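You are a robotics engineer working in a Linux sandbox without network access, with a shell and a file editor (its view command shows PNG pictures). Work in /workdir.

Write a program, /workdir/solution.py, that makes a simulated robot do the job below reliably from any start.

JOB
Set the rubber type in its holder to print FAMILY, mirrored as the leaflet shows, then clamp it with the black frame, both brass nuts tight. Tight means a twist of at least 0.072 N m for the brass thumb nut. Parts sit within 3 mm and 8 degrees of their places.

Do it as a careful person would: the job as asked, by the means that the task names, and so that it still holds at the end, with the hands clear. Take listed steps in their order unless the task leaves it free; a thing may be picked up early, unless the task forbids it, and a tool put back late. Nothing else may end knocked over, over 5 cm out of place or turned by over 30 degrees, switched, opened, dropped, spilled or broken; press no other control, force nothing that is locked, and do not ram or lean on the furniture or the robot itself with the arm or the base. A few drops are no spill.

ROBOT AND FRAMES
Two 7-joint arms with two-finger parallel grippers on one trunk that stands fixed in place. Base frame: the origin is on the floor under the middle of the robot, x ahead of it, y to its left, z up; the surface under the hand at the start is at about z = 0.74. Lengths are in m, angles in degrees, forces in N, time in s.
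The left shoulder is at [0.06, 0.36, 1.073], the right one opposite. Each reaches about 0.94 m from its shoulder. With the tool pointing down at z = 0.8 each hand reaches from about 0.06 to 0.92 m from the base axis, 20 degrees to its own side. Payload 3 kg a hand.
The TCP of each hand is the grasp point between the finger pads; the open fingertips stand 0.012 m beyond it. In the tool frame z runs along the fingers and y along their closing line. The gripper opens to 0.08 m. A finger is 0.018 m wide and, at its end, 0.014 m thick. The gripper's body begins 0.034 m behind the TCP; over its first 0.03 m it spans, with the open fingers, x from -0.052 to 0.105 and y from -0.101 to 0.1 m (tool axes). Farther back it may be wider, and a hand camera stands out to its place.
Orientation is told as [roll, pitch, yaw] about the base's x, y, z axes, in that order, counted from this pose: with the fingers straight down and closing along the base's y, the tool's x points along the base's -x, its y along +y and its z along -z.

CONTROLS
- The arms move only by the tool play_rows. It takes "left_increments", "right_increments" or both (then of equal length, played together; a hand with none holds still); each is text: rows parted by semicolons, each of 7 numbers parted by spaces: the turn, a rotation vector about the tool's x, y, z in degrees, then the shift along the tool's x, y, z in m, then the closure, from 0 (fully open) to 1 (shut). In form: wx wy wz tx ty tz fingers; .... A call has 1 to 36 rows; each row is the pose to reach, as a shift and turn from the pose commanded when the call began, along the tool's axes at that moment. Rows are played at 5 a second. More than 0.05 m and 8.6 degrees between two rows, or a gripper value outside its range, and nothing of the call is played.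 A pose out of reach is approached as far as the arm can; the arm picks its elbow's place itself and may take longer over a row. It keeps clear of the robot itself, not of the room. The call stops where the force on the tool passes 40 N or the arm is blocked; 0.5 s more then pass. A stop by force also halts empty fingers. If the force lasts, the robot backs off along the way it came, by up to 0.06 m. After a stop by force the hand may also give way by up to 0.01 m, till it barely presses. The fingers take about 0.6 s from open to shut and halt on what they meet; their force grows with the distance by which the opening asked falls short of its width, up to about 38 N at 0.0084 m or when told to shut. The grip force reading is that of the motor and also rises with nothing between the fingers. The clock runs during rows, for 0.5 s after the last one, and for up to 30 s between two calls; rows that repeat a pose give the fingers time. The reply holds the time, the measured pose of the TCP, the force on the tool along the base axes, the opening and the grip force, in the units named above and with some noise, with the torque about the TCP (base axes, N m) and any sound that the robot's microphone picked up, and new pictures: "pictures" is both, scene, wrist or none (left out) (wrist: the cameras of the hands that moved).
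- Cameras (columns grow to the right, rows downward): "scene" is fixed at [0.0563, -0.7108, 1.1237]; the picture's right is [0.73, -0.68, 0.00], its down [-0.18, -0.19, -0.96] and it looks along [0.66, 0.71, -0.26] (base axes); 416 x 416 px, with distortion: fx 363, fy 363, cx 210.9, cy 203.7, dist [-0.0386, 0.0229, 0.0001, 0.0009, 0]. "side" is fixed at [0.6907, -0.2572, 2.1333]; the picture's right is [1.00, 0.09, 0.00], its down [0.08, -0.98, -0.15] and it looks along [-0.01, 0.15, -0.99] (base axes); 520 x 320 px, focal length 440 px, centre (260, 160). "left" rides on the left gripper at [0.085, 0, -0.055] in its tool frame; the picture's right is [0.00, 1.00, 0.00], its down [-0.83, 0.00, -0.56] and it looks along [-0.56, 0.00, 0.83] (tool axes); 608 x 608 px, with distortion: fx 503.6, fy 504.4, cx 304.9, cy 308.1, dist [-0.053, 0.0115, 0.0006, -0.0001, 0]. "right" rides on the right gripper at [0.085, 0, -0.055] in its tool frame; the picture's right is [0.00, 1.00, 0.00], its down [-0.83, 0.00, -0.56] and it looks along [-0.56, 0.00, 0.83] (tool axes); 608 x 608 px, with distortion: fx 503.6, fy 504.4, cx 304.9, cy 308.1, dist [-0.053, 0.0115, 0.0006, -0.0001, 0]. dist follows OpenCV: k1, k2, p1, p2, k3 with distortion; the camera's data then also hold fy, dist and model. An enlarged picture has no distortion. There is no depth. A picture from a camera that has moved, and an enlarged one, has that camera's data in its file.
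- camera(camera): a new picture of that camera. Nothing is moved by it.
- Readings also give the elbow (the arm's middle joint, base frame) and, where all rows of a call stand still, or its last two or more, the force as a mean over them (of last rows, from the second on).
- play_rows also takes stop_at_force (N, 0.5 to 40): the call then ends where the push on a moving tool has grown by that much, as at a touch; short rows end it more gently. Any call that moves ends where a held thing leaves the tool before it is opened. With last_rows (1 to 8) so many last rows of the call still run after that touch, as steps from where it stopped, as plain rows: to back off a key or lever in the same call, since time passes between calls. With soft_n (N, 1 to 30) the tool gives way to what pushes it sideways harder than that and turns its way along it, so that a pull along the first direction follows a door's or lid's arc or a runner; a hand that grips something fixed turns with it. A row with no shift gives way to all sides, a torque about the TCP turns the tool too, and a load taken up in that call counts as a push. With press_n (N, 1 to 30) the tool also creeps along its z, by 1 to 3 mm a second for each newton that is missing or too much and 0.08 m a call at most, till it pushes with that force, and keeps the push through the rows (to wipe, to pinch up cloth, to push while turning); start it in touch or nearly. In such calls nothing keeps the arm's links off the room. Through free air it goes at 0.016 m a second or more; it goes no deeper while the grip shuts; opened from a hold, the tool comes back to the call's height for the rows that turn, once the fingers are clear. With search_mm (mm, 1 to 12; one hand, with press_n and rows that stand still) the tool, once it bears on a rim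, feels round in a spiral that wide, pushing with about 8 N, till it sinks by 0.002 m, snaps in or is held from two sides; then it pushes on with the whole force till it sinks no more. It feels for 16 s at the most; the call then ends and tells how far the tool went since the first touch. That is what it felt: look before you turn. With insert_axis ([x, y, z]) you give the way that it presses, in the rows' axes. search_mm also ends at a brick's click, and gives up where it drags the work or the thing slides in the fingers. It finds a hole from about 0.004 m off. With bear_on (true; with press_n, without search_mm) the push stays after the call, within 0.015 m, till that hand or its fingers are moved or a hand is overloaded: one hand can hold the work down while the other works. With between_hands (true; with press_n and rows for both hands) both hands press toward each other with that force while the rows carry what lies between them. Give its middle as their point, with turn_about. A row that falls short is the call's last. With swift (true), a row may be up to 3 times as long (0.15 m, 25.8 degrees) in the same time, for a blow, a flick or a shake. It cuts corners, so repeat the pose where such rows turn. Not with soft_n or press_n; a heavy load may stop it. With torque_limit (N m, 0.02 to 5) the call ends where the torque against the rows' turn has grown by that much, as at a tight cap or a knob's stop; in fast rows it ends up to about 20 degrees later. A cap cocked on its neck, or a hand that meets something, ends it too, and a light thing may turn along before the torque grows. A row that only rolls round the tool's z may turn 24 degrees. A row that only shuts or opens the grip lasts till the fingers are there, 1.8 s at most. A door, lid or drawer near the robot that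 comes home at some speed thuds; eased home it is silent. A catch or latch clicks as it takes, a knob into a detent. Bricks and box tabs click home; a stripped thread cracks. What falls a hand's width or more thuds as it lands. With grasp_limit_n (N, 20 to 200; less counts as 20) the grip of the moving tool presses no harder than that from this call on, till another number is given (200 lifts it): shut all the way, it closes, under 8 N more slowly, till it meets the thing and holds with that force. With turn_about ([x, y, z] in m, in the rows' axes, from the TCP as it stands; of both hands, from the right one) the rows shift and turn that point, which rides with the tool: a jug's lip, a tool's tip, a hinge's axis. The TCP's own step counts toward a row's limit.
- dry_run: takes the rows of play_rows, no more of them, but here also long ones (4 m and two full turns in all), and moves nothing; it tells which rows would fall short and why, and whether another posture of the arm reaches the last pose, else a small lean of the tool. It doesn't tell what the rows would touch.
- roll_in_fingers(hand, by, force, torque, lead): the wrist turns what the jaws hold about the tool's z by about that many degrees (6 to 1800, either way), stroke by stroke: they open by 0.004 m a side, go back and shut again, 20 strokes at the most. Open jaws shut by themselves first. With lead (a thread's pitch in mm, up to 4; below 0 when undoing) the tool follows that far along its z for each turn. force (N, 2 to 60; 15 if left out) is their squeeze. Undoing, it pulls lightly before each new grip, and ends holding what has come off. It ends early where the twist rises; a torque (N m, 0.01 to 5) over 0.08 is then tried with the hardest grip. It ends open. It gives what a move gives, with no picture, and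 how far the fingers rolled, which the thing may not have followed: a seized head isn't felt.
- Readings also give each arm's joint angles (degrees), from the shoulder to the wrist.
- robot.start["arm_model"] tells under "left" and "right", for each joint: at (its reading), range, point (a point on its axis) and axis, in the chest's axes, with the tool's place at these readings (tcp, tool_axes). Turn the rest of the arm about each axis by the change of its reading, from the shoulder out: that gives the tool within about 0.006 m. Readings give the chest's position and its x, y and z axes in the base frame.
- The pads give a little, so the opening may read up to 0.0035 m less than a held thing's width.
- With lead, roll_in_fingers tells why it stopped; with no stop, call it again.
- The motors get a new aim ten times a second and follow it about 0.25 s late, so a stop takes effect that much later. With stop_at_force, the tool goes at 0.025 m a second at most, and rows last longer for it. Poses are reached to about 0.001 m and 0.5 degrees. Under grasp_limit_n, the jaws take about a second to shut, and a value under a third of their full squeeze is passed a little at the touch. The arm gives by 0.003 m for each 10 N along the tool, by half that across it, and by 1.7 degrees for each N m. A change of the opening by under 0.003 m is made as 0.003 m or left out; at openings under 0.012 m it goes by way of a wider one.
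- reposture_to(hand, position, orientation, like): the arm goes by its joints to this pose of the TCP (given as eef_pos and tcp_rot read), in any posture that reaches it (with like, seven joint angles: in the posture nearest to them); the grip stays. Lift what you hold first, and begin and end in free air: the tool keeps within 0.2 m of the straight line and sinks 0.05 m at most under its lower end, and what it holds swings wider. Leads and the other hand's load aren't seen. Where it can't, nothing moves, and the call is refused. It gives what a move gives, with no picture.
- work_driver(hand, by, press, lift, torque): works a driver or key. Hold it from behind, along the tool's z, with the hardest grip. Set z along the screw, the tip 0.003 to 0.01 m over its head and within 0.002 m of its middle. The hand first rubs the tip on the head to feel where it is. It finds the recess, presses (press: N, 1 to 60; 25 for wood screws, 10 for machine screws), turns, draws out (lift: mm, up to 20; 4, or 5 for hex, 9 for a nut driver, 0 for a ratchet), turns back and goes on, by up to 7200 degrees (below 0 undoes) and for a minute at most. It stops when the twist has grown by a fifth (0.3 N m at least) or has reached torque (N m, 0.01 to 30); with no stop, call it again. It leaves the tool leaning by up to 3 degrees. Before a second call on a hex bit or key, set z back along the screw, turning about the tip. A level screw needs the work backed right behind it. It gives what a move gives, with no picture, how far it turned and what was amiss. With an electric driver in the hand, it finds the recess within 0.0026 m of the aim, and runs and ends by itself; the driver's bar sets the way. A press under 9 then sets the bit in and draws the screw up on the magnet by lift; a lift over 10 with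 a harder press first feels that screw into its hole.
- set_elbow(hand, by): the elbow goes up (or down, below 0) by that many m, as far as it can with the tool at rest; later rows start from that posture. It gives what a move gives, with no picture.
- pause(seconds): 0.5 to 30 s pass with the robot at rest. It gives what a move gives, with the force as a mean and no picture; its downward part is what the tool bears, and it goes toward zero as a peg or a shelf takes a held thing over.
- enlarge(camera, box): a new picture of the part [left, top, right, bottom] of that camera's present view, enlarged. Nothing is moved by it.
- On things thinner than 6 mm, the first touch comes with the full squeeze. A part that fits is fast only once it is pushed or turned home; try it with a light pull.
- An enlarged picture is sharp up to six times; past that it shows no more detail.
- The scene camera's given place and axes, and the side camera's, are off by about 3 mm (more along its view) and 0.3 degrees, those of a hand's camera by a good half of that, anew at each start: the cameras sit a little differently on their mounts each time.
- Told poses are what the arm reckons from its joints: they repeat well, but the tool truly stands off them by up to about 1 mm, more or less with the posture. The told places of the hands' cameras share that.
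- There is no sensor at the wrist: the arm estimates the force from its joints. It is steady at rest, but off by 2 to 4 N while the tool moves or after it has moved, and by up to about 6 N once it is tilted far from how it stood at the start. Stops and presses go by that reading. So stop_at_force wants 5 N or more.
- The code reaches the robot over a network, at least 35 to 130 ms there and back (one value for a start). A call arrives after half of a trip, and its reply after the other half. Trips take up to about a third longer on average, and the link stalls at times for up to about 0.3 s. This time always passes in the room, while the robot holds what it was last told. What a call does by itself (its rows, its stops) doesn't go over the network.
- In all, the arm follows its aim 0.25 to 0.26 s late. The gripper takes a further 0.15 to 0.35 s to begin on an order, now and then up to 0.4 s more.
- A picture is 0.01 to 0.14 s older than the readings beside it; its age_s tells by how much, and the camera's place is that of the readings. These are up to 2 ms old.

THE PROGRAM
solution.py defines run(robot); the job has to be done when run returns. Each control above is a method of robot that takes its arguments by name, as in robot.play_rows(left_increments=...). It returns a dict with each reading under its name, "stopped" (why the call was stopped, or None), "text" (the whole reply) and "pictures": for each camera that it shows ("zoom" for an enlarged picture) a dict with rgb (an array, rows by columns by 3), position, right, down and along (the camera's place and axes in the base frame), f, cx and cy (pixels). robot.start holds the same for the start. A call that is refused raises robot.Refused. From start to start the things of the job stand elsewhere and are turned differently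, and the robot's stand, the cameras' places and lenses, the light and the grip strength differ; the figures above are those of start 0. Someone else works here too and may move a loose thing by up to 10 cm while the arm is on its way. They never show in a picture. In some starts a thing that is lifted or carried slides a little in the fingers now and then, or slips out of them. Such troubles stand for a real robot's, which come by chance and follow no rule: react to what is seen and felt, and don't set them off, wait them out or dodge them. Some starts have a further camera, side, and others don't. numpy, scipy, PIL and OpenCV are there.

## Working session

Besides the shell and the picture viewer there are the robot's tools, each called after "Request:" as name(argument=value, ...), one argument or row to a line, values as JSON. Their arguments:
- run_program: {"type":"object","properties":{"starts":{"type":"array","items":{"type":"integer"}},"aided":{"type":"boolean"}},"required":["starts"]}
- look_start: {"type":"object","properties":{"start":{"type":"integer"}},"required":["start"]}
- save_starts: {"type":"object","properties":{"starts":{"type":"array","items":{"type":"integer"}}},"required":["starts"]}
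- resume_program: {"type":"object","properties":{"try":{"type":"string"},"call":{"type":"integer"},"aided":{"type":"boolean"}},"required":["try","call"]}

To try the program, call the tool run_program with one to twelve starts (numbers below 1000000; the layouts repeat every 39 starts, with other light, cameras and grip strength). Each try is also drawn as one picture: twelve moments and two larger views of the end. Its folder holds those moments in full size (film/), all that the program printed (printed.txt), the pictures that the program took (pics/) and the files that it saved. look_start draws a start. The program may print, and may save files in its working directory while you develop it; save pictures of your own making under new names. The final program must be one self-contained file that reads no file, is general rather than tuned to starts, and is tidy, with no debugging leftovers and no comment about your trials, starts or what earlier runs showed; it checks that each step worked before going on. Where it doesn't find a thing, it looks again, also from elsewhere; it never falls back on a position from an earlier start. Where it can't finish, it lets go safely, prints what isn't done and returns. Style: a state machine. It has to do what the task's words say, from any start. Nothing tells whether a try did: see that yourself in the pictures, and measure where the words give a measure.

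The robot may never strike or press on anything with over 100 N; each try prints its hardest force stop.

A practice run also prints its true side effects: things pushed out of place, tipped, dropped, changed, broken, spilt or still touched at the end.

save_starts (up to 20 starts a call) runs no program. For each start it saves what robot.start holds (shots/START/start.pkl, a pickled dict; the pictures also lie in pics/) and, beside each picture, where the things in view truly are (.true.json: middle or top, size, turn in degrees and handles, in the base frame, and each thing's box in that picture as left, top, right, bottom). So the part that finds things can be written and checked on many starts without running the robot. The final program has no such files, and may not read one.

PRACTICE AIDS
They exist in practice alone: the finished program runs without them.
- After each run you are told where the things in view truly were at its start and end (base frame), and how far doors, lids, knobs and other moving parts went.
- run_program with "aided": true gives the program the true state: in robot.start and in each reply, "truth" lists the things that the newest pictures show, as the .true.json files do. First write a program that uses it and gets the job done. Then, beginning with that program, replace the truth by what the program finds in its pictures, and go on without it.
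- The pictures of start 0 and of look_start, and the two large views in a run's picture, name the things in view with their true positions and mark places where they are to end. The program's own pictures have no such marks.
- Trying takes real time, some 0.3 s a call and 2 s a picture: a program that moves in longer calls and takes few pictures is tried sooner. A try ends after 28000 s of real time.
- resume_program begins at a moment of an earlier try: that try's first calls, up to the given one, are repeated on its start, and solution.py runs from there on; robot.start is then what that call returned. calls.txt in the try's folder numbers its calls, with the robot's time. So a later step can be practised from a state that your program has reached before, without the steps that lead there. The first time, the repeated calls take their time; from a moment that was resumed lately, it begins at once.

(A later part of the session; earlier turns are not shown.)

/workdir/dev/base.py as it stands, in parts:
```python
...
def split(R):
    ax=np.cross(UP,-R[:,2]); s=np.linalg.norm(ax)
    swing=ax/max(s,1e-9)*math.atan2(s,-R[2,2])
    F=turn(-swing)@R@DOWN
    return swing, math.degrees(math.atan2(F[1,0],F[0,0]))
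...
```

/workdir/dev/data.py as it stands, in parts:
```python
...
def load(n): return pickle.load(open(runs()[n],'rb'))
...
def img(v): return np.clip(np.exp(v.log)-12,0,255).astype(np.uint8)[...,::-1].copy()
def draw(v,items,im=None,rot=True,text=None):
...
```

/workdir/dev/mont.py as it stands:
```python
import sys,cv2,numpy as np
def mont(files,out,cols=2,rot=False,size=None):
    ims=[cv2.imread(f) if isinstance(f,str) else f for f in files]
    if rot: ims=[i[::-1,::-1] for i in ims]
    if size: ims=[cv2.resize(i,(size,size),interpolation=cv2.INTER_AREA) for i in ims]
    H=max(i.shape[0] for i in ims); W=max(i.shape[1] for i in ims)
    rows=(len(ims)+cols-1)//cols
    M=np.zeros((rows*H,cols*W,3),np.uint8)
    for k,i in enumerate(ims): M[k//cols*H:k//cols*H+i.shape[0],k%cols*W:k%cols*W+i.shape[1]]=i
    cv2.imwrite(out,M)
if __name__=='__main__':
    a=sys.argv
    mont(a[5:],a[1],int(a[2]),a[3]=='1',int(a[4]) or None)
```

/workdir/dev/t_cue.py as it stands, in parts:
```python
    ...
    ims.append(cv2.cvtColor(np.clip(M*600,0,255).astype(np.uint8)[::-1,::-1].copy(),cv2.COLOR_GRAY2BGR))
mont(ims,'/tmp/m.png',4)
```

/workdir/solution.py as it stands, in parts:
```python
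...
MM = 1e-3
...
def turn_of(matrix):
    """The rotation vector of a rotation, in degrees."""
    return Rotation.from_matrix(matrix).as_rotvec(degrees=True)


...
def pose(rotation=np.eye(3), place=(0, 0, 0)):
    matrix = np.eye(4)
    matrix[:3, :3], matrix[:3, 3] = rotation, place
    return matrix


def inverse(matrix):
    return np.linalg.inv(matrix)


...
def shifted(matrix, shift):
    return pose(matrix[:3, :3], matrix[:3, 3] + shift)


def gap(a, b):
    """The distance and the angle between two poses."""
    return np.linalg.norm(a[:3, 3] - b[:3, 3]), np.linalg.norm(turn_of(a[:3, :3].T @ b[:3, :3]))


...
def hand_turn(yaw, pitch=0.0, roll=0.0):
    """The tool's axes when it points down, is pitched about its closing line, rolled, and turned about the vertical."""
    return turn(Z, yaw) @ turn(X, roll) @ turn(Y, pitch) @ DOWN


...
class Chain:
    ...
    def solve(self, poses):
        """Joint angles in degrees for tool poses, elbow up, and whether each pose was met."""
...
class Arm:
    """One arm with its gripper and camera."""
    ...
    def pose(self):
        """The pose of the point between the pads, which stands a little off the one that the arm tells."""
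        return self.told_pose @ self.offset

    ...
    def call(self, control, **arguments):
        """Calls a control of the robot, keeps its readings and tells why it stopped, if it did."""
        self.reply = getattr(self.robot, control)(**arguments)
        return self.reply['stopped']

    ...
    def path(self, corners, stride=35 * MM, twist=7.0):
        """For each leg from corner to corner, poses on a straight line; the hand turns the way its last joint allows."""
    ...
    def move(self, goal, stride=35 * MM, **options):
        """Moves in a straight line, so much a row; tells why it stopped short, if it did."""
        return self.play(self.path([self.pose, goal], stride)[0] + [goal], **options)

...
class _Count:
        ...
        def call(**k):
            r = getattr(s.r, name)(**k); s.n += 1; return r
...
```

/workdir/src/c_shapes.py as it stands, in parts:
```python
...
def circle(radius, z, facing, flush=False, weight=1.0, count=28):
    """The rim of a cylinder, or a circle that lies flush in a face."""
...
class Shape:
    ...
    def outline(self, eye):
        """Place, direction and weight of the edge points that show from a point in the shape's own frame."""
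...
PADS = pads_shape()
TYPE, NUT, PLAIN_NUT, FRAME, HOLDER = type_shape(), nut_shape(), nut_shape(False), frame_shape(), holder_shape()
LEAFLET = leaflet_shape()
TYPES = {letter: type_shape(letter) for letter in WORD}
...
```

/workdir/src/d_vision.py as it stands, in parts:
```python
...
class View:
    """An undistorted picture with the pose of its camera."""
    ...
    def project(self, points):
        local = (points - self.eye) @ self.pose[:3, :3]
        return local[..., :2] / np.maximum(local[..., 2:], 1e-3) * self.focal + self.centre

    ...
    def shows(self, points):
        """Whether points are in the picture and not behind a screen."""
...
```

Request:
run_program(
  starts=[2],
)

```text
start 2: the program ran to its end; ended at 810 s after 424 calls; force stops 1, the hardest at 40 N; side effects: none; picture: runs/012_start2/film.png
truly, at the start (base frame, m): rubber type f middle [0.784, 0.164, 0.756], turned -166.0 degrees; rubber type a middle [0.593, -0.236, 0.765], turned -171.0 degrees; rubber type m middle [0.62, 0.317, 0.765], turned -115.0 degrees; rubber type i middle [0.788, -0.135, 0.756], turned 133.0 degrees; rubber type l middle [0.752, 0.358, 0.756], turned 61.0 degrees; rubber type y middle [0.697, -0.143, 0.765], turned 41.0 degrees; black clamp frame middle [0.705, 0.146, 0.753], turned 98.0 degrees; brass thumb nut middle [0.619, 0.205, 0.754], turned 32.0 degrees; brass thumb nut middle [0.714, -0.227, 0.754], turned 24.0 degrees; metal type holder middle [0.615, 0.03, 0.764], turned -90.0 degrees; rubber type board middle [0.64, 0.03, 0.748], turned -90.0 degrees; word stamp leaflet middle [0.917, 0.077, 0.873], turned -90.0 degrees; foam sticker p middle [0.668, -0.473, 0.754], turned -90.0 degrees; foam sticker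 r middle [0.746, -0.473, 0.754], turned -90.0 degrees; foam sticker f middle [0.59, -0.473, 0.754], turned -90.0 degrees; foam sticker c middle [0.668, -0.539, 0.754], turned -90.0 degrees
truly, at the end (base frame, m): rubber type f middle [0.614, -0.035, 0.775], turned -90.0 degrees; rubber type a middle [0.614, -0.01, 0.775], turned -90.0 degrees; rubber type m middle [0.614, 0.017, 0.775], turned -90.0 degrees; rubber type i middle [0.614, 0.043, 0.775], turned -90.0 degrees; rubber type l middle [0.615, 0.069, 0.775], turned -90.0 degrees; rubber type y middle [0.444, 0.023, 0.756], turned -88.0 degrees; black clamp frame middle [0.705, 0.146, 0.753], turned 98.0 degrees; brass thumb nut middle [0.619, 0.205, 0.754], turned 32.0 degrees; brass thumb nut middle [0.714, -0.227, 0.754], turned 24.0 degrees; metal type holder middle [0.614, 0.029, 0.764], turned -90.0 degrees; rubber type board middle [0.64, 0.03, 0.748], turned -90.0 degrees
re_hold Y v[85] q0.91 d[0.,-1.3,-0.3] r[1.,-0.1,-0.1]
  hold True Y [-1.6,0.,21.6] up [0.019,0.001,-1.] open 0.024
  setdown [0.439,0.0165,0.762] y90 p1 r0 tilt 0
   feel False err[0.1,0.4,0.5] rot[-0.01,-0.17,-0.37] F[-0.5, -0.3, -0.2]
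   feel False err[-0.3,-0.5,0.1] rot[-0.01,-0.17,0.13] F[-0.4, -0.5, 0.2]
   best identify v[86, 87] q0.56 at [0.4427,0.0191,0.7578]
   best identify v[86, 87] q0.91 at [0.4374,0.0154,0.7557]
   fit identify Y v[86, 87] q0.91 d[0.,0.,0.] r[0.,0.2,0.]
  add Y [0.4375,0.0154,0.7558] tilt0 yaw-90
== choose t751 call392 cpu113
== pick t751 call392 cpu113
  grasp Y [0.4375,0.0154,0.7558] tilt0 yaw-90 -> right c0.0 [0.4375,0.0154,0.761] y90 p0 r0 w36
   fit pick Y v[88] q0.95 d[0.,-0.3,-0.2] r[0.,0.,0.1]
   feel False err[0.3,0.1,0.1] rot[0.04,-0.03,-0.1] F[0.2, -2.1, 0.0]
   feel False err[0.3,0.2,0.2] rot[0.04,-0.03,-0.1] F[-0.9, -1.4, 0.8]
== carry t768 call398 cpu113
CARRY: the arm fell short of its goal
== recover t770 call400 cpu113
== carry t773 call402 cpu113
CARRY: the arm fell short of its goal
== recover t775 call404 cpu114
== carry t776 call405 cpu114
CARRY: the arm fell short of its goal
== recover t778 call407 cpu114
== set_down t779 call408 cpu114
  setdown [0.4389,0.015,0.7613] y90 p-0 r0 tilt 0
   fit measure_hold Y v[89] q0.90 d[0.,-0.7,0.1] r[0.5,0.,-0.1]
  hold True Y [-0.9,0.,20.8] up [0.007,0.,-1.] open 0.024
  setdown [0.439,0.0158,0.7611] y90 p0 r0 tilt 0
   feel False err[-0.3,0.3,0.2] rot[0.11,-0.17,-0.18] F[-0.4, -1.2, 0.5]
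   feel False err[0.8,-0.3,0.1] rot[-0.19,0.33,0.32] F[-0.5, -2.0, -1.5]
   best identify v[90, 91] q0.57 at [0.4295,0.0142,0.7443]
   best identify v[90, 91] q0.92 at [0.4385,0.0155,0.7559]
   fit identify Y v[90, 91] q0.91 d[0.1,0.,-0.1] r[0.,0.2,0.]
  add Y [0.4385,0.0155,0.7558] tilt0 yaw-90
== choose t794 call418 cpu118
== pick t794 call418 cpu118
  grasp Y [0.4385,0.0155,0.7558] tilt0 yaw-90 -> right c0.0 [0.4385,0.0155,0.761] y90 p0 r0 w36
   fit pick Y v[92] q0.96 d[0.2,-0.4,-0.1] r[-0.2,0.,-0.1]
   feel False err[0.2,0.,0.5] rot[-0.13,0.15,-0.21] F[0.2, -0.5, 0.4]
   feel False err[-0.1,-0.1,0.3] rot[0.07,-0.35,0.29] F[-0.1, 0.0, 0.4]
   call play_rows  -> stopped in row 5 (right hand): the held thing left the tool; the commanded pose is now the measured one  [0.4391,0.0154,0.8055] open 0.0 F [-0.7, -0.5, -1.2] T [0.39, -0.19, -0.07]
PICK: stopped in row 5 (right hand): the held thing left the tool; the commanded pose is now the measured one
end t 809.7 views 92 troubles 25
```

```bash
cd /workdir; grep -v '^   best\|fit identify' runs/012_start2/printed.txt | cut -c1-170 | head -150
```

```text
== find_bench t0 call0 cpu1
   fit calibrated PADS v[1] q1.00 d[-0.4,-0.8,0.5] r[0.,0.,0.1]
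   fit find_bench HOLDER v[2, 3] q0.83 d[-0.4,0.1,0.2] r[0.,0.,0.]
== survey t15 call9 cpu5
   fit calibrated PADS v[8] q0.98 d[0.3,-1.4,0.5] r[-0.1,0.,0.2]
   fit find_frame FRAME v[10, 11] q0.91 d[0.8,0.4,0.4] r[0.1,-0.6,0.]
  add frame [0.706,0.1462,0.7531] tilt0 yaw98
  add M [0.6206,0.3176,0.7648] tilt0 yaw-115
  add L [0.7532,0.3584,0.7558] tilt0 yaw63
  add Y [0.6968,-0.1428,0.7648] tilt0 yaw41
  add I [0.7872,-0.1351,0.7558] tilt0 yaw133
  add F [0.7852,0.164,0.7558] tilt0 yaw-166
  add A [0.5911,-0.2356,0.7648] tilt0 yaw-171
  add nut [0.7133,-0.2268,0.7548] tilt0 yaw-4
  add nut [0.6207,0.2054,0.7548] tilt0 yaw37
== choose t140 call60 cpu48
== pick t140 call60 cpu48
  grasp F [0.7852,0.164,0.7558] tilt0 yaw-166 -> left c5.0 [0.7852,0.164,0.761] y14 p0 r0 w36
   fit pick F v[28] q0.95 d[-0.7,0.3,-0.2] r[0.,-0.1,0.]
   feel False err[0.3,0.3,0.4] rot[0.19,0.06,-0.16] F[-2.9, -1.3, -1.6]
   feel False err[-0.1,0.5,0.1] rot[-0.17,-0.13,-0.16] F[-1.0, -1.3, -2.6]
== carry t151 call66 cpu48
== set_down t151 call66 cpu48
  setdown [0.4389,0.0149,0.7612] y45 p-0 r0 tilt 0
   fit measure_hold F v[29] q0.92 d[1.2,1.3,-1.2] r[-0.2,-0.3,0.5]
  hold True F [1.8,0.1,22.] up [0.001,0.006,-1.] open 0.0242
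  setdown [0.4377,0.0136,0.7624] y45 p0 r0 tilt 0
   feel False err[0.6,0.,0.1] rot[0.1,0.,0.1] F[-0.6, -0.6, 1.1]
   feel False err[0.,0.,0.] rot[0.1,0.,0.1] F[-1.3, 0.3, -0.6]
  add F [0.4405,0.0134,0.7558] tilt0 yaw-134
== choose t167 call76 cpu53
== pick t167 call76 cpu53
  grasp F [0.4405,0.0134,0.7558] tilt0 yaw-134 -> left c0.0 [0.4405,0.0134,0.761] y-134 p0 r0 w36
   fit pick F v[32] q0.97 d[-0.1,1.3,-0.3] r[0.,0.,0.]
   feel False err[-0.3,0.4,-0.5] rot[0.13,-0.1,0.22] F[0.7, -2.6, -2.0]
   feel False err[0.,0.,0.2] rot[0.13,-0.1,0.12] F[-1.4, -0.6, -0.3]
   call play_rows  -> stopped in row 1 (left hand): the force on the tool passed its limit at 40 N (the readings are from after the stop); the commanded pose is now the m
== carry t182 call82 cpu54
   fit measure_hold F v[33] q0.30 d[0.9,0.,0.1] r[-1.4,-0.2,0.]
  hold True F [-1.1,-0.8,23.7] up [0.917,-0.002,-0.4] open 0.0229
   fit measure_holder HOLDER v[33] q0.82 d[1.9,1.2,-0.5] r[0.,0.,0.]
== set_down t185 call84 cpu54
  setdown [0.4381,0.0188,0.7661] y-90 p46 r0 tilt 20
   fit measure_hold F v[34] q0.71 d[-0.2,-0.1,0.8] r[-0.8,0.,0.2]
  hold True F [-1.4,-0.6,23.] up [0.922,-0.003,-0.386] open 0.0229
  setdown [0.4383,0.0189,0.7653] y-90 p46 r0 tilt 21
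   feel False err[-0.1,0.,0.1] rot[-0.33,0.02,-0.08] F[0.2, -0.9, -0.1]
   feel True err[0.,-0.4,7.9] rot[0.17,0.29,0.01] F[1.0, -3.1, 1.1]
  add None [0.4384,0.0224,0.7512] tilt90 yaw-65
== choose t202 call94 cpu59
== pick t202 call94 cpu59
  grasp None [0.4384,0.0224,0.7512] tilt90 yaw-65 -> right c7.6 [0.4384,0.0157,0.7572] y89 p-27 r0 w36
   fit pick TYPE v[37] q0.98 d[-2.3,0.2,-0.1] r[-0.1,0.,0.1]
   feel False err[-0.3,-0.1,-0.1] rot[0.2,0.04,-0.18] F[-0.3, -1.5, -0.9]
   feel False err[0.4,-0.2,-0.5] rot[-0.31,-0.13,0.43] F[-0.8, -1.5, -0.9]
== carry t222 call101 cpu59
== set_down t222 call101 cpu59
  setdown [0.4389,0.0116,0.7666] y-90 p46 r0 tilt 17
   fit measure_hold TYPE v[38] q0.70 d[-0.4,-2.3,-1.2] r[-1.6,0.,0.]
  hold True None [3.9,0.4,24.] up [0.906,-0.001,-0.424] open 0.024
  setdown [0.4393,0.014,0.7679] y-90 p46 r0 tilt 19
   feel False err[0.6,0.1,-0.6] rot[0.1,-0.04,-0.1] F[0.9, -1.8, -0.5]
   feel False err[-0.2,0.1,-0.3] rot[0.1,-0.04,0.] F[1.4, -1.1, -1.7]
  add F [0.4365,0.0105,0.7558] tilt0 yaw85
== choose t244 call111 cpu64
== pick t244 call111 cpu64
  grasp F [0.4365,0.0105,0.7558] tilt0 yaw85 -> right c0.1 [0.4365,0.0105,0.7627] y85 p12 r0 w36
   fit pick F v[41] q0.97 d[-0.1,-0.1,-0.1] r[0.,-0.1,-0.3]
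   feel False err[-0.3,0.2,0.] rot[-0.05,0.01,-0.01] F[-1.0, -1.8, 0.8]
   feel False err[-0.4,0.,0.2] rot[-0.05,0.01,-0.11] F[-1.1, -0.9, -0.2]
== carry t258 call117 cpu65
   fit measure_hold F v[42] q0.87 d[0.,0.7,0.3] r[-0.6,0.1,-0.3]
  hold True F [1.,0.,22.1] up [0.218,0.002,-0.976] open 0.024
   fit measure_holder HOLDER v[42] q0.84 d[-2.4,2.6,0.4] r[0.,0.,0.]
== seat t265 call119 cpu65
   feel False err[-0.1,0.5,-0.1] rot[-0.4,0.08,0.17] F[-0.1, -2.0, -0.2]
   feel False err[0.2,-0.2,0.4] rot[0.3,-0.11,-0.37] F[1.5, -3.0, 0.1]
   feel False err[-0.3,-0.1,-0.1] rot[0.3,-0.01,0.15] F[0.1, -1.4, 0.0]
   feel True err[0.9,-1.3,5.3] rot[-0.4,0.08,0.17] F[0.3, -1.6, -0.3]
   call play_rows search -> stopped in row 5 (right hand): it sank and bears again, or is held from two sides; the commanded pose is now the measured one  [0.6136,-0.0344
== confirm t283 call126 cpu65
   fit measure_holder HOLDER v[43] q0.70 d[-0.3,-1.1,0.2] r[0.,0.,-0.1]
   fit is_home F v[43] q0.62 d[0.,0.8,0.3] r[4.2,-2.5,0.9]
F is in its place.
== choose t283 call127 cpu65
== pick t283 call127 cpu65
  grasp A [0.5911,-0.2356,0.7648] tilt0 yaw-171 -> right c0.0 [0.5911,-0.2356,0.77] y9 p0 r0 w36
   fit pick A v[44] q0.97 d[-0.1,0.,0.] r[0.,0.,-0.1]
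   feel False err[-0.3,0.1,-0.2] rot[0.03,0.27,0.12] F[-1.1, -1.5, -0.2]
   feel False err[1.1,-0.4,0.4] rot[-0.25,0.12,-0.28] F[-0.9, -0.9, -0.8]
== carry t295 call133 cpu66
   fit measure_hold A v[45] q0.88 d[0.,0.5,-0.3] r[1.,-0.1,-0.2]
  hold True A [-0.7,0.,21.4] up [0.019,0.001,-1.] open 0.024
   fit measure_holder HOLDER v[45] q0.90 d[-0.1,-2.8,-0.1] r[0.,0.,0.]
== seat t298 call135 cpu66
   feel False err[-0.2,0.2,-0.4] rot[0.22,-0.13,0.1] F[-0.6, -1.7, 0.2]
   feel False err[0.3,-0.3,0.4] rot[-0.08,0.27,0.09] F[-0.6, -1.3, -0.3]
   feel False err[-0.3,0.6,-0.5] rot[-0.08,0.37,0.09] F[0.0, -0.9, 0.4]
   feel True err[0.4,-0.2,5.7] rot[-0.27,-0.33,0.1] F[-0.5, -1.0, 1.1]
   call play_rows search -> stopped in row 5 (right hand): it sank and bears again, or is held from two sides; the commanded pose is now the measured one  [0.6133,-0.0107
== confirm t314 call142 cpu66
   fit measure_holder HOLDER v[46] q0.88 d[-0.2,-0.2,-0.2] r[0.,0.,0.1]
   fit is_home A v[46] q0.91 d[-0.5,0.6,-1.6] r[0.5,-0.3,0.1]
A is in its place.
== choose t314 call143 cpu66
== pick t314 call143 cpu66
  grasp M [0.6206,0.3176,0.7648] tilt0 yaw-115 -> left c0.3 [0.6206,0.3176,0.77] y-115 p0 r0 w36
   fit pick M v[47] q0.87 d[0.5,1.1,-0.3] r[0.,0.,0.1]
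   feel False err[0.3,-0.2,1.2] rot[-0.26,-0.2,0.01] F[-0.9, 0.0, -0.1]
   feel False err[-0.5,0.1,-0.3] rot[0.18,0.03,0.11] F[-0.6, -2.4, -1.6]
== carry t330 call150 cpu67
   fit measure_hold M v[48] q0.81 d[0.,-1.6,-0.3] r[-1.,0.3,0.3]
  hold True M [-1.4,-0.1,20.6] up [0.02,0.006,-1.] open 0.024
   fit measure_holder HOLDER v[48] q0.85 d[2.2,1.,-0.3] r[0.,0.,0.]
== seat t333 call152 cpu67
   feel False err[0.6,0.7,0.1] rot[0.11,0.15,0.] F[-1.2, 0.1, -0.7]
   feel False err[-0.3,0.1,-0.1] rot[0.11,0.25,0.01] F[-2.0, 0.0, 0.2]
   feel False err[0.2,0.,-0.1] rot[0.01,-0.45,0.09] F[-2.0, -0.1, 0.4]
   feel False err[0.4,-0.4,1.5] rot[-0.29,-0.05,0.1] F[-2.7, -1.1, 3.2]
== confirm t342 call158 cpu68
   fit measure_holder HOLDER v[49] q0.76 d[0.,0.1,-0.4] r[0.,0.,0.]
   fit is_home M v[49] q0.76 d[0.4,0.6,0.1] r[-1.3,-0.4,0.3]
M is in its place.
== choose t342 call159 cpu68
== pick t342 call159 cpu68
  grasp I [0.7872,-0.1351,0.7558] tilt0 yaw133 -> right c7.4 [0.7872,-0.1351,0.7658] y30 p-27 r0 w37
   fit pick I v[50] q0.85 d[-1.4,-0.2,-0.1] r[0.1,0.,-0.1]
   feel False err[0.7,0.2,0.3] rot[-0.05,-0.24,-0.19] F[0.2, -0.5, -0.4]
   feel False err[-0.4,0.3,-0.2] rot[-0.35,0.28,0.21] F[0.0, -1.4, -0.7]
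== carry t358 call166 cpu68
== set_down t358 call166 cpu68
  setdown [0.4387,0.0148,0.7657] y15 p-27 r0 tilt 0
   fit measure_hold I v[51] q0.85 d[0.4,0.3,-0.5] r[0.6,-3.1,-0.1]
  hold True I [-0.2,0.2,25.9] up [-0.399,0.003,-0.917] open 0.0215
  setdown [0.4391,0.0151,0.7663] y180 p-24 r0 tilt 0
   feel False err[0.1,-0.1,0.2] rot[-0.2,0.08,0.11] F[0.3, -1.6, 1.2]
   feel False err[-0.1,-0.1,0.3] rot[0.26,-0.02,0.11] F[0.3, -2.9, 2.3]
  add I [0.4358,0.015,0.7558] tilt0 yaw89
== choose t388 call178 cpu73
== pick t388 call178 cpu73
  grasp I [0.4358,0.015,0.7558] tilt0 yaw89 -> right c0.0 [0.4358,0.015,0.761] y89 p0 r0 w36
   fit pick I v[54] q0.96 d[-0.1,-0.5,-0.1] r[0.,0.,0.2]
   feel False err[0.3,0.5,0.] rot[0.35,-0.05,-0.03] F[0.4, 0.1, -0.8]
   feel False err[-0.5,-0.4,0.] rot[0.05,-0.14,0.27] F[0.1, -1.1, -0.6]
== carry t402 call184 cpu73
   fit measure_hold I v[55] q0.91 d[-0.1,-1.3,-0.1] r[1.1,0.2,-0.6]
  hold True I [0.9,-0.1,20.8] up [0.018,-0.004,-1.] open 0.0241
   fit measure_holder HOLDER v[55] q0.94 d[-2.,-1.1,1.1] r[0.,0.,0.]
== seat t404 call186 cpu74
   feel False err[0.3,0.1,-0.1] rot[0.31,-0.03,-0.42] F[-1.1, -1.4, -0.5]
```

```bash
cd /workdir; grep -v '^   best\|fit identify' runs/012_start2/printed.txt | cut -c1-150 | sed -n '151,215p'; sed -n '76,84p' runs/012_start2/calls.txt | cut -c1-400; grep -n "40 N" runs/012_start2/printed.txt | cut -c150-
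```

```text
   feel False err[0.1,0.6,0.6] rot[-0.39,0.17,0.08] F[0.1, 1.2, 0.0]
   feel False err[0.4,-0.7,-0.7] rot[0.31,-0.02,0.08] F[-0.4, -1.7, 0.7]
   feel False err[0.,-0.8,0.7] rot[-0.29,-0.03,0.08] F[2.8, -2.1, 1.7]
== confirm t413 call192 cpu74
   fit measure_holder HOLDER v[56] q0.86 d[-0.2,-0.3,-0.2] r[0.,0.,0.1]
   fit is_home I v[56] q0.90 d[-0.6,1.,-0.4] r[0.8,0.,0.3]
I is in its place.
== choose t413 call193 cpu74
== pick t413 call193 cpu74
  grasp L [0.7532,0.3584,0.7558] tilt0 yaw63 -> left c0.9 [0.7532,0.3584,0.7627] y70 p12 r0 w38
   fit pick L v[57] q0.93 d[-0.7,-0.2,-0.3] r[0.1,-0.1,-1.5]
   feel False err[-0.2,0.2,0.4] rot[0.02,0.13,-0.01] F[0.3, -1.9, -0.1]
   feel False err[0.1,0.2,0.1] rot[0.02,0.13,-0.01] F[-1.6, -1.7, 1.9]
== carry t429 call200 cpu74
   fit measure_hold L v[58] q0.88 d[0.,0.2,-1.1] r[0.,0.,0.1]
  hold True L [0.5,0.,23.7] up [0.208,0.001,-0.978] open 0.0236
   fit measure_holder HOLDER v[58] q0.80 d[1.9,0.8,-0.4] r[0.,0.,0.]
== seat t435 call202 cpu75
   feel False err[-0.1,0.,0.7] rot[0.18,-0.03,-0.25] F[0.0, -1.1, -1.3]
   feel False err[-0.6,-0.5,-0.9] rot[0.08,0.26,0.01] F[-1.9, -1.5, -2.4]
   feel False err[0.4,0.2,0.8] rot[-0.42,0.07,0.07] F[-2.0, -2.2, -2.4]
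   feel False err[-0.2,-0.3,0.5] rot[0.18,-0.13,0.03] F[-0.3, -5.3, -1.0]
== confirm t444 call208 cpu75
   fit measure_holder HOLDER v[59] q0.87 d[0.1,0.3,-0.1] r[0.,0.,0.]
   fit is_home L v[59] q0.87 d[0.4,1.2,0.2] r[0.4,0.,-0.1]
L is in its place.
== choose t444 call209 cpu75
== pick t444 call209 cpu75
  grasp Y [0.6968,-0.1428,0.7648] tilt0 yaw41 -> right c1.1 [0.6968,-0.1428,0.7713] y-140 p-9 r0 w36
   fit pick Y v[60] q0.92 d[-1.1,0.5,-0.2] r[-0.1,0.1,0.2]
   feel False err[0.,0.1,0.4] rot[0.46,-0.04,-0.16] F[-0.3, -0.7, 0.7]
   feel False err[-0.5,-0.4,-0.1] rot[0.03,-0.14,0.3] F[0.2, -0.3, 0.7]
== carry t463 call216 cpu75
CARRY: the arm fell short of its goal
== recover t468 call218 cpu75
== carry t471 call220 cpu75
CARRY: the arm fell short of its goal
== recover t473 call222 cpu75
== carry t474 call223 cpu75
CARRY: the arm fell short of its goal
== recover t476 call225 cpu76
== set_down t477 call226 cpu76
  setdown [0.4389,0.0154,0.7625] y90 p-9 r0 tilt 0
   fit measure_hold Y v[61] q0.88 d[-0.1,-1.1,-0.1] r[0.2,0.1,0.1]
  hold True Y [-1.7,0.,22.2] up [-0.151,-0.001,-0.989] open 0.024
  setdown [0.439,0.0166,0.7625] y90 p-9 r0 tilt 0
   feel False err[0.8,0.5,0.3] rot[-0.17,0.02,-0.07] F[0.1, -0.9, -0.4]
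   feel False err[0.,0.,0.3] rot[-0.17,0.02,-0.07] F[0.3, -1.2, -0.4]
  add Y [0.4375,0.0151,0.7558] tilt0 yaw-88
== choose t493 call236 cpu79
== pick t493 call236 cpu79
  grasp Y [0.4375,0.0151,0.7558] tilt0 yaw-88 -> right c0.0 [0.4375,0.0151,0.761] y92 p0 r0 w36
   fit pick Y v[64] q0.95 d[-0.1,-0.1,-0.3] r[0.1,-0.1,0.3]
   feel False err[0.3,-0.3,0.4] rot[0.23,-0.2,0.14] F[-0.8, -1.3, 0.8]
   feel False err[-0.1,-0.5,-0.5] rot[0.01,0.19,0.14] F[-1.2, -1.7, -0.5]
== carry t508 call242 cpu80
CARRY: the arm fell short of its goal
== recover t511 call244 cpu80
== carry t514 call246 cpu80
CARRY: the arm fell short of its goal
== recover t516 call248 cpu80
== carry t517 call249 cpu80
CARRY: the arm fell short of its goal
== recover t518 call251 cpu80
== set_down t520 call252 cpu80
76 166.8 s enlarge
77 175.8 s play_rows
78 175.9 s enlarge
79 177.6 s play_rows
80 179.6 s play_rows
81 180.6 s play_rows
82 182.2 s play_rows
83 184.7 s play_rows
84 184.8 s camera
manded pose is now the measured one  [0.4404,0.0146,0.761] open 0.0238 F [-2.5, -0.6, 0.2] T [-0.07, -0.09, 0.09]
```

```bash
cd /workdir; cat > dev/vw.py <<'E'
"""vw.py run v1 v2 ... : views with the fits drawn"""
from data import *
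def view(run,no):
    d=pickle.load(open(f'{run}/v{no:03d}.pkl','rb')); pic=dict(d); pic['rgb']=cv2.imdecode(d['png'],1)
    v=View(pic,types.SimpleNamespace(mount=d['mount'],opening=d['opening'])); v.no=no; v.side=d['side']; return v
SH=dict(PADS=PADS,TYPE=TYPE,NUT=NUT,PLAIN_NUT=PLAIN_NUT,FRAME=FRAME,HOLDER=HOLDER,LEAFLET=LEAFLET,**TYPES)
def rdir(a): return glob.glob(f'/workdir/runs/{a.split(":")[0].zfill(3)}_*start{a.split(":")[1]}*')[0] if ':' in a else a
if __name__=='__main__':
    run=rdir(sys.argv[1]); F=pickle.load(open(run+'/fits.pkl','rb')); ims=[]
    for no in map(int,sys.argv[2:]):
        v=view(run,no); im=img(v)
        for f in F:
            if no in f['views']:
                v.screens=f['screens'][f['views'].index(no)]
                P,_,w=v.outline(SH[f['name']],f['pose'])
                for u in v.project(P[v.shows(P)]): cv2.circle(im,tuple((u*16).astype(int)),16,(0,255,0),-1,cv2.LINE_AA,4)
        ims.append(draw(v,[],im,text=str(no)))
    mont(ims,'/tmp/m.png',min(len(ims),3) if len(ims)!=4 else 2)
E
cd dev; python vw.py 12:2 32 33 42
```

```text
(no output)
```

View /tmp/m.png

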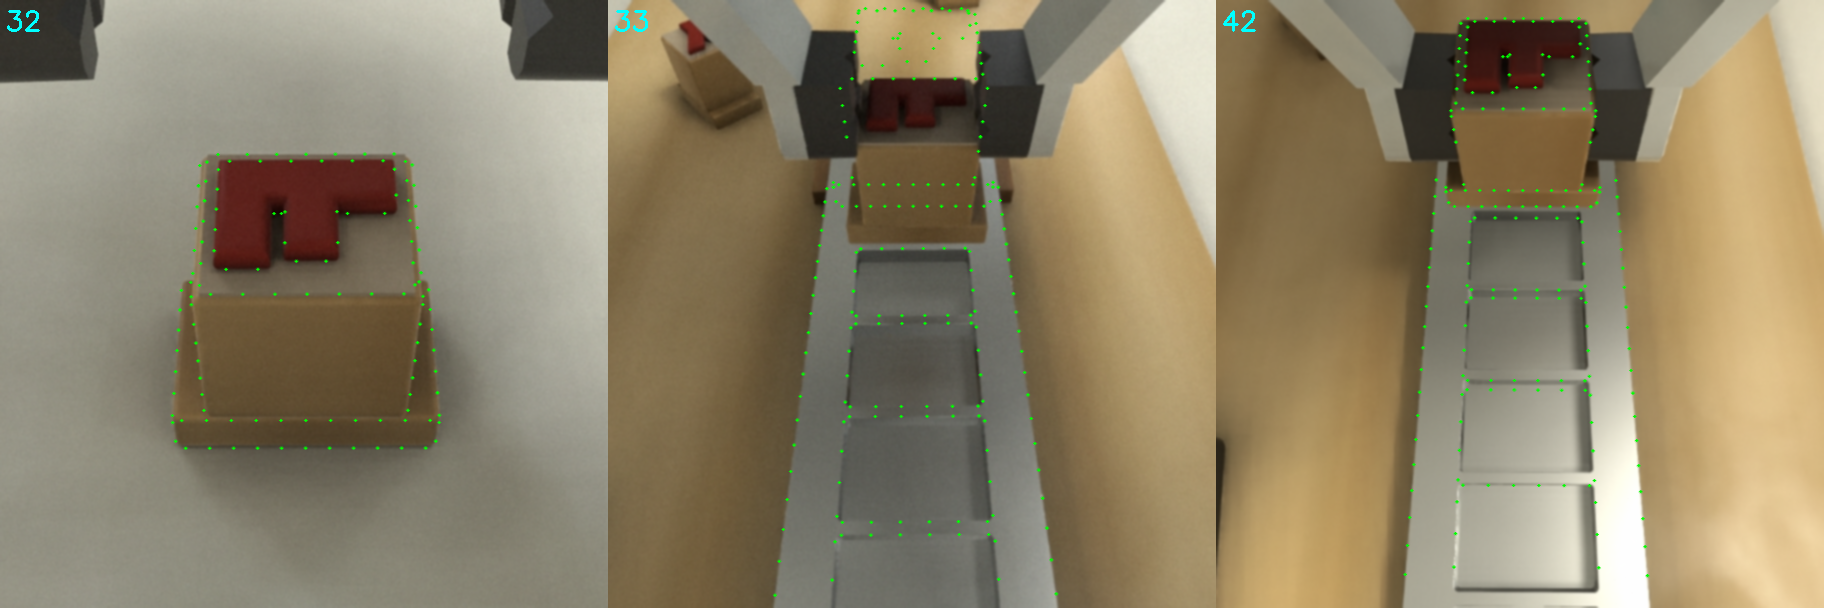

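```bash
cd /workdir; cat src/[a-z]_*.py > solution.py; cat >> solution.py <<'E'

def run(robot):
    import pickle
    f=lambda a,k=1: np.round(a,k).tolist()
    L,a=Arm(robot,'left'),Arm(robot,'right')
    L.move(pose(hand_turn(0),[0.4,0.48,1.03]))
    for y in (0.0,0.04,0.07,0.095,0.13):
        T=pose(hand_turn(90),[0.615,y,0.825]); a.move(T)
        print(y,f(gap(a.pose,T),4),f(a.chain.solve([T])[0][0],0),a.reply['right_joint angles'],a.reply['text'][:230] if gap(a.pose,T)[0]>0.003 else '')
    a.reply=robot.reposture_to(hand='right',position=[0.55,-0.15,0.92],orientation=[0,0,60],like=[5,0,0,130,0,50,5])
    aim=a.pose
    def go(T,stride,rest,**o):
        nonlocal aim
        P=a.path([aim,T],stride)[0]+[T]*rest
        steps=[a.offset@inverse(aim)@g@inverse(a.offset) for g in P]
        text=';'.join(' '.join(f'{v:.5f}' for v in [*turn_of(s[:3,:3]),*s[:3,3],0.5]) for s in steps)
        st=a.call('play_rows',right_increments=text,pictures='none',**o)
        aim=T
        if st: print(st); aim=a.pose
        return np.r_[1000*(a.pose-T)[:3,3],turn_of(a.pose[:3,:3]@T[:3,:3].T)]
    rng=np.random.default_rng(0); out={}
    for k in range(8):
        T=pose(hand_turn(90),[rng.uniform(0.6,0.72),rng.uniform(-0.2,0.0),0.83])
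        for name,stride,rest,o in (('5f',5*MM,1,dict(stop_at_force=8)),('2f',2*MM,1,dict(stop_at_force=8)),('1f',1*MM,1,dict(stop_at_force=8)),('5',5*MM,1,{}),('2r6',2*MM,6,{})):
            go(shifted(T,45*MM*Z),35*MM,1)
            out.setdefault(name,[]).append([go(shifted(T,h*MM*Z),stride,rest,**o) for h in (26,15,8.5,2)])
    for n,e in out.items():
        e=np.array(e); print(n,'mean',f(e.mean((0,1)),2),'sd',f(e.std((0,1)),2),'sd of diff/1.41',f(np.diff(e,axis=1).std((0,1))/1.41,2))
    pickle.dump(out,open('servo.pkl','wb'))
E
```

```text
(no output)
```

Request:
run_program(
  starts=[2],
  aided=true,
)

```text
start 2: the program ran to its end; ended at 410 s after 207 calls; force stops 0; side effects: none; picture: runs/013_start2/film.png
truly, at the start (base frame, m): rubber type f middle [0.784, 0.164, 0.756], turned -166.0 degrees; rubber type a middle [0.593, -0.236, 0.765], turned -171.0 degrees; rubber type m middle [0.62, 0.317, 0.765], turned -115.0 degrees; rubber type i middle [0.788, -0.135, 0.756], turned 133.0 degrees; rubber type l middle [0.752, 0.358, 0.756], turned 61.0 degrees; rubber type y middle [0.697, -0.143, 0.765], turned 41.0 degrees; black clamp frame middle [0.705, 0.146, 0.753], turned 98.0 degrees; brass thumb nut middle [0.619, 0.205, 0.754], turned 32.0 degrees; brass thumb nut middle [0.714, -0.227, 0.754], turned 24.0 degrees; metal type holder middle [0.615, 0.03, 0.764], turned -90.0 degrees; rubber type board middle [0.64, 0.03, 0.748], turned -90.0 degrees; word stamp leaflet middle [0.917, 0.077, 0.873], turned -90.0 degrees; foam sticker p middle [0.668, -0.473, 0.754], turned -90.0 degrees; foam sticker r middle [0.746, -0.473, 0.754], turned -90.0 degrees; foam sticker f middle [0.59, -0.473, 0.754], turned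 -90.0 degrees; foam sticker c middle [0.668, -0.539, 0.754], turned -90.0 degrees
truly, at the end (base frame, m): rubber type f middle [0.784, 0.164, 0.756], turned -166.0 degrees; rubber type a middle [0.593, -0.236, 0.765], turned -171.0 degrees; rubber type m middle [0.62, 0.317, 0.765], turned -115.0 degrees; rubber type i middle [0.788, -0.135, 0.756], turned 133.0 degrees; rubber type l middle [0.752, 0.358, 0.756], turned 61.0 degrees; rubber type y middle [0.697, -0.143, 0.765], turned 41.0 degrees; black clamp frame middle [0.705, 0.146, 0.753], turned 98.0 degrees; brass thumb nut middle [0.619, 0.205, 0.754], turned 32.0 degrees; brass thumb nut middle [0.714, -0.227, 0.754], turned 24.0 degrees; rubber type board middle [0.64, 0.03, 0.748], turned -90.0 degrees; metal type holder middle [0.615, 0.03, 0.764], turned -90.0 degrees; foam sticker p middle [0.668, -0.473, 0.754], turned -90.0 degrees; foam sticker r middle [0.746, -0.473, 0.754], turned -90.0 degrees; word stamp leaflet middle [0.917, 0.077, 0.873], turned -90.0 degrees; foam sticker f middle [0.59, -0.473, 0.754], turned -90.0 degrees; foam sticker c middle [0.668, -0.539, 0.754], turned -90.0 degrees
0.0 [0.0002, 0.3152] [33.0, 38.0, 0.0, 101.0, -0.0, 41.0, -57.0] [15.8, 40.6, 19.1, 100.1, -18.6, 42.7, -45.5] 
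0.04 [0.0007, 0.402] [35.0, 42.0, 0.0, 95.0, -0.0, 44.0, -54.0] [19.0, 44.0, 19.4, 94.1, -18.5, 45.2, -43.7] 
0.07 [0.0003, 0.2985] [37.0, 45.0, 1.0, 89.0, -0.0, 46.0, -52.0] [21.9, 46.9, 19.3, 88.6, -18.5, 47.8, -41.7] 
0.095 [0.0006, 0.3479] [39.0, 47.0, 1.0, 84.0, -1.0, 48.0, -50.0] [24.6, 49.6, 18.9, 83.4, -18.9, 50.2, -40.3] 
0.13 [0.0009, 0.3056] [41.0, 52.0, 1.0, 76.0, -1.0, 52.0, -48.0] [28.0, 53.9, 18.8, 75.5, -19.0, 53.8, -39.3] 
5f mean [-1.75, 0.28, -0.28, -0.0, 0.35, -0.08] sd [0.99, 0.3, 0.33, 0.02, 0.06, 0.0] sd of diff/1.41 [0.15, 0.17, 0.3, 0.02, 0.01, 0.0]
2f mean [-1.74, 0.36, -0.24, 0.0, 0.33, -0.08] sd [1.06, 0.28, 0.29, 0.0, 0.0, 0.0] sd of diff/1.41 [0.17, 0.21, 0.25, 0.0, 0.0, 0.0]
1f mean [-1.86, 0.33, -0.28, 0.0, 0.33, -0.08] sd [1.1, 0.29, 0.24, 0.0, 0.0, 0.0] sd of diff/1.41 [0.16, 0.24, 0.24, 0.0, 0.0, 0.0]
5 mean [-2.05, 0.26, -0.27, 0.0, 0.33, -0.07] sd [1.05, 0.3, 0.33, 0.0, 0.0, 0.02] sd of diff/1.41 [0.18, 0.22, 0.28, 0.0, 0.0, 0.01]
2r6 mean [-2.07, 0.3, -0.16, 0.0, 0.33, -0.08] sd [1.11, 0.29, 0.29, 0.0, 0.0, 0.0] sd of diff/1.41 [0.16, 0.22, 0.23, 0.0, 0.0, 0.0]
```

```bash
cd /workdir; python - <<'E'
import pickle,numpy as np
np.set_printoptions(linewidth=200,suppress=True)
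o=pickle.load(open('runs/013_start2/servo.pkl','rb'))
for k in range(8):
    for ax in (0,1,2): print(k,'xyz'[ax],*[np.round(np.array(o[n][k])[:,ax],1) for n in o])
print(np.round(np.array(o['5f'][0])[:,3:],2))
E
grep -n "rest\|stride" dev/base.py | head; tail -3 runs/013_start2/calls.txt
```

```text
0 x [-0.1 -0.2 -0.2 -0.4] [-0.2 -0.6 -0.4 -0.6] [-0.3 -0.1 -0.5 -0.4] [-0.7 -0.6 -0.8 -0.5] [-0.3 -0.3 -0.3 -0.6]
0 y [ 0.2 -0.1  0.2 -0.1] [0.2 0.8 0.6 0.7] [0.3 0.7 0.8 0.6] [0.5 0.6 0.6 0.7] [0.1 0.5 0.6 0.4]
0 z [-0.4 -0.4 -0.2 -0.5] [ 0.  -0.5 -0.1 -0.3] [-0.3 -0.3 -0.1 -0.2] [-0.3 -0.2 -0.1 -0.4] [-0.4  0.   0.  -0.1]
1 x [-0.6 -0.9 -0.7 -0.9] [-0.5 -0.6 -0.8 -0.7] [-0.6 -0.6 -0.7 -0.9] [-1.1 -1.2 -1.  -1.4] [-0.8 -1.1 -1.3 -1.4]
1 y [ 0.1  0.2 -0.1 -0. ] [0.9 0.5 0.2 0.3] [ 0.7  0.1 -0.   0.5] [ 0.5 -0.1 -0.  -0. ] [ 0.7 -0.   0.2 -0. ]
1 z [0.3 0.3 0.3 0.1] [ 0.  -0.2  0.   0.1] [ 0.  -0.2  0.   0. ] [-0.1  0.2  0.4  0.2] [ 0.1  0.3 -0.2 -0.1]
2 x [-1.3 -1.5 -1.  -1.2] [-1.3 -1.2 -1.2 -0.8] [-0.9 -1.  -1.8 -1.6] [-1.3 -1.4 -1.5 -1.4] [-1.6 -1.3 -1.1 -1.1]
2 y [0.7 0.7 0.6 0.5] [0.5 0.3 0.6 0.5] [ 0.5  0.6 -0.   0.1] [ 0.3 -0.   0.9  0.7] [0.8 0.4 0.3 0.2]
2 z [-0.3 -0.3 -0.7 -0.3] [-0.2 -0.1 -0.5 -0.5] [ 0.  -0.1 -0.6 -0.2] [-1.  -0.5 -0.2 -0.6] [-0.4 -0.3  0.4  0.4]
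3 x [-1.6 -1.5 -1.4 -1.7] [-1.4 -1.3 -1.2 -1.5] [-1.7 -1.5 -1.5 -1.7] [-1.3 -1.3 -1.7 -1.6] [-1.7 -1.9 -2.  -2.1]
3 y [ 0.2 -0.1  0.1  0.8] [0.7 0.3 0.2 0.1] [0.6 0.3 0.2 0.3] [0.3 0.  0.2 0.6] [0.2 0.5 0.7 0.7]
3 z [-0.2 -0.3 -0.6 -0.3] [-0.4  0.4  0.2 -0.1] [-0.2  0.   0.1 -0.4] [-0.1 -0.1  0.1  0.1] [ 0.  -0.4 -0.1 -0.5]
4 x [-2.1 -2.3 -1.9 -1.8] [-1.8 -1.7 -1.6 -1.5] [-1.8 -1.7 -2.  -1.8] [-2.2 -2.  -2.3 -2.4] [-2.1 -2.  -2.2 -2. ]
4 y [0.4 0.3 0.2 0.1] [0.5 0.2 0.2 0.4] [0.7 0.3 0.4 0.5] [0.5 0.3 0.3 0.1] [ 0.2 -0.1  0.3  0.2]
4 z [-0.5  0.3 -0.3  0. ] [ 0.1 -0.3 -0.3  0.1] [-0.3 -0.6  0.  -0.5] [-0.6  0.  -0.4  0. ] [-0.6 -0.4 -0.2  0.1]
5 x [-2.1 -2.2 -2.  -2.1] [-2.4 -2.5 -2.3 -2.4] [-2.6 -2.5 -2.3 -2.5] [-2.7 -2.8 -2.3 -2.5] [-3.  -2.9 -3.  -2.7]
5 y [0.2 0.3 0.2 0.3] [ 0.1  0.2 -0.  -0.2] [-0.  -0.   0.1  0.5] [0.4 0.2 0.1 0.4] [0.5 0.6 0.6 0.4]
5 z [-0.7 -0.4 -0.1  0.1] [ 0.1 -0.2 -0.8 -0.4] [-0.6 -0.4  0.  -0.7] [-0.6 -0.1 -0.8 -0.5] [-0.8 -0.2  0.1 -0.4]
6 x [-2.9 -2.9 -2.7 -2.9] [-3.  -3.  -2.5 -2.4] [-3.  -3.2 -3.2 -3.1] [-3.3 -2.9 -3.1 -3. ] [-3.1 -2.9 -3.  -3.3]
6 y [0.8 0.9 0.7 0.9] [0.5 0.8 0.1 0.1] [-0.   0.6  0.5  0.1] [ 0.5  0.1 -0.  -0. ] [-0.1  0.1 -0.   0.9]
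6 z [-0.4 -0.8  0.1 -0.9] [-0.5 -0.8 -0.3 -0.5] [-0.4 -0.7 -0.4 -0.3] [-0.3 -0.5 -0.5 -0.4] [-0.4 -0.7 -0.2 -0.1]
7 x [-3.3 -3.4 -3.3 -3.5] [-3.3 -3.9 -3.9 -3.7] [-3.6 -3.7 -3.7 -3.8] [-3.7 -4.1 -3.8 -4.2] [-4.  -4.1 -3.6 -4.1]
7 y [ 0.3  0.1 -0.2 -0. ] [-0.1  0.4  0.6  0.6] [-0.3 -0.   0.6  0.5] [-0.3 -0.1 -0.1  0.5] [ 0.3  0.2 -0.1 -0.2]
7 z [-0.4 -0.2 -0.6 -0.7] [-0.7 -0.6 -0.4 -0.2] [-0.7 -0.3 -0.6 -0.2] [-0.7 -0.1 -0.8  0. ] [-0.1  0.1  0.  -0.2]
[[ 0.    0.43 -0.08]
 [-0.1   0.53 -0.08]
 [ 0.    0.53 -0.08]
 [-0.1   0.53 -0.08]]
205 404.7 s play_rows
206 407.3 s play_rows
207 409.9 s play_rows
```

```bash
cd /workdir; cat src/[a-z]_*.py > solution.py; cat >> solution.py <<'E'

def run(robot):
    f=lambda a,k=1: np.round(a,k).tolist()
    r=robot.start
    print(r['right_eef_pos'],r['right_tcp_rot'],r['right_joint angles'],r['text'][:300])
    r=robot.play_rows(right_increments='0 0 0 0 0 -0.03 1;0 0 0 0 0 -0.06 1',pictures='none')
    print(r['right_eef_pos'],r['right_tcp_rot'],r['right_joint angles'],r['text'][:300])
    def step(v):
        r=robot.play_rows(left_increments=' '.join(map(str,v))+' 0',pictures='none'); return r
    for ax in (0,1,2):
        out=[];tot=0; r0=step([0]*6)
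        for s in (.2,.2,.2,.2,.2,.2,-.3,-.3,-.3,-.3,.6,.8,1.1,1.5,-.6,-.8,-1.1,-1.5):
            v=[0]*6; v[ax]=s; tot+=s; r=step(v); out.append(f"{tot:.1f}:{(r['left_tcp_rot'][ax]-r0['left_tcp_rot'][ax])*(-1,1,-1)[ax]:.1f}")
        print('rot',ax,*out)
    for ax in (0,1,2):
        out=[];tot=0; r0=step([0]*6)
        for s in (.3,.3,.3,.3,.3,.3,-.4,-.4,-.4,-.4,.6,.8,1.1,1.5,-.6,-.8,-1.1,-1.5):
            v=[0]*6; v[3+ax]=s/1000; tot+=s; r=step(v); out.append(f"{tot:.1f}:{(r['left_eef_pos'][ax]-r0['left_eef_pos'][ax])*1000*(-1,1,-1)[ax]:.1f}")
        print('pos',ax,*out)
E
sed -n '241,246p' runs/012_start2/calls.txt
```

```text
241 506.6 s play_rows
242 508.2 s play_rows
243 510.2 s play_rows
244 511.0 s play_rows
245 512.2 s play_rows
246 513.8 s play_rows
```

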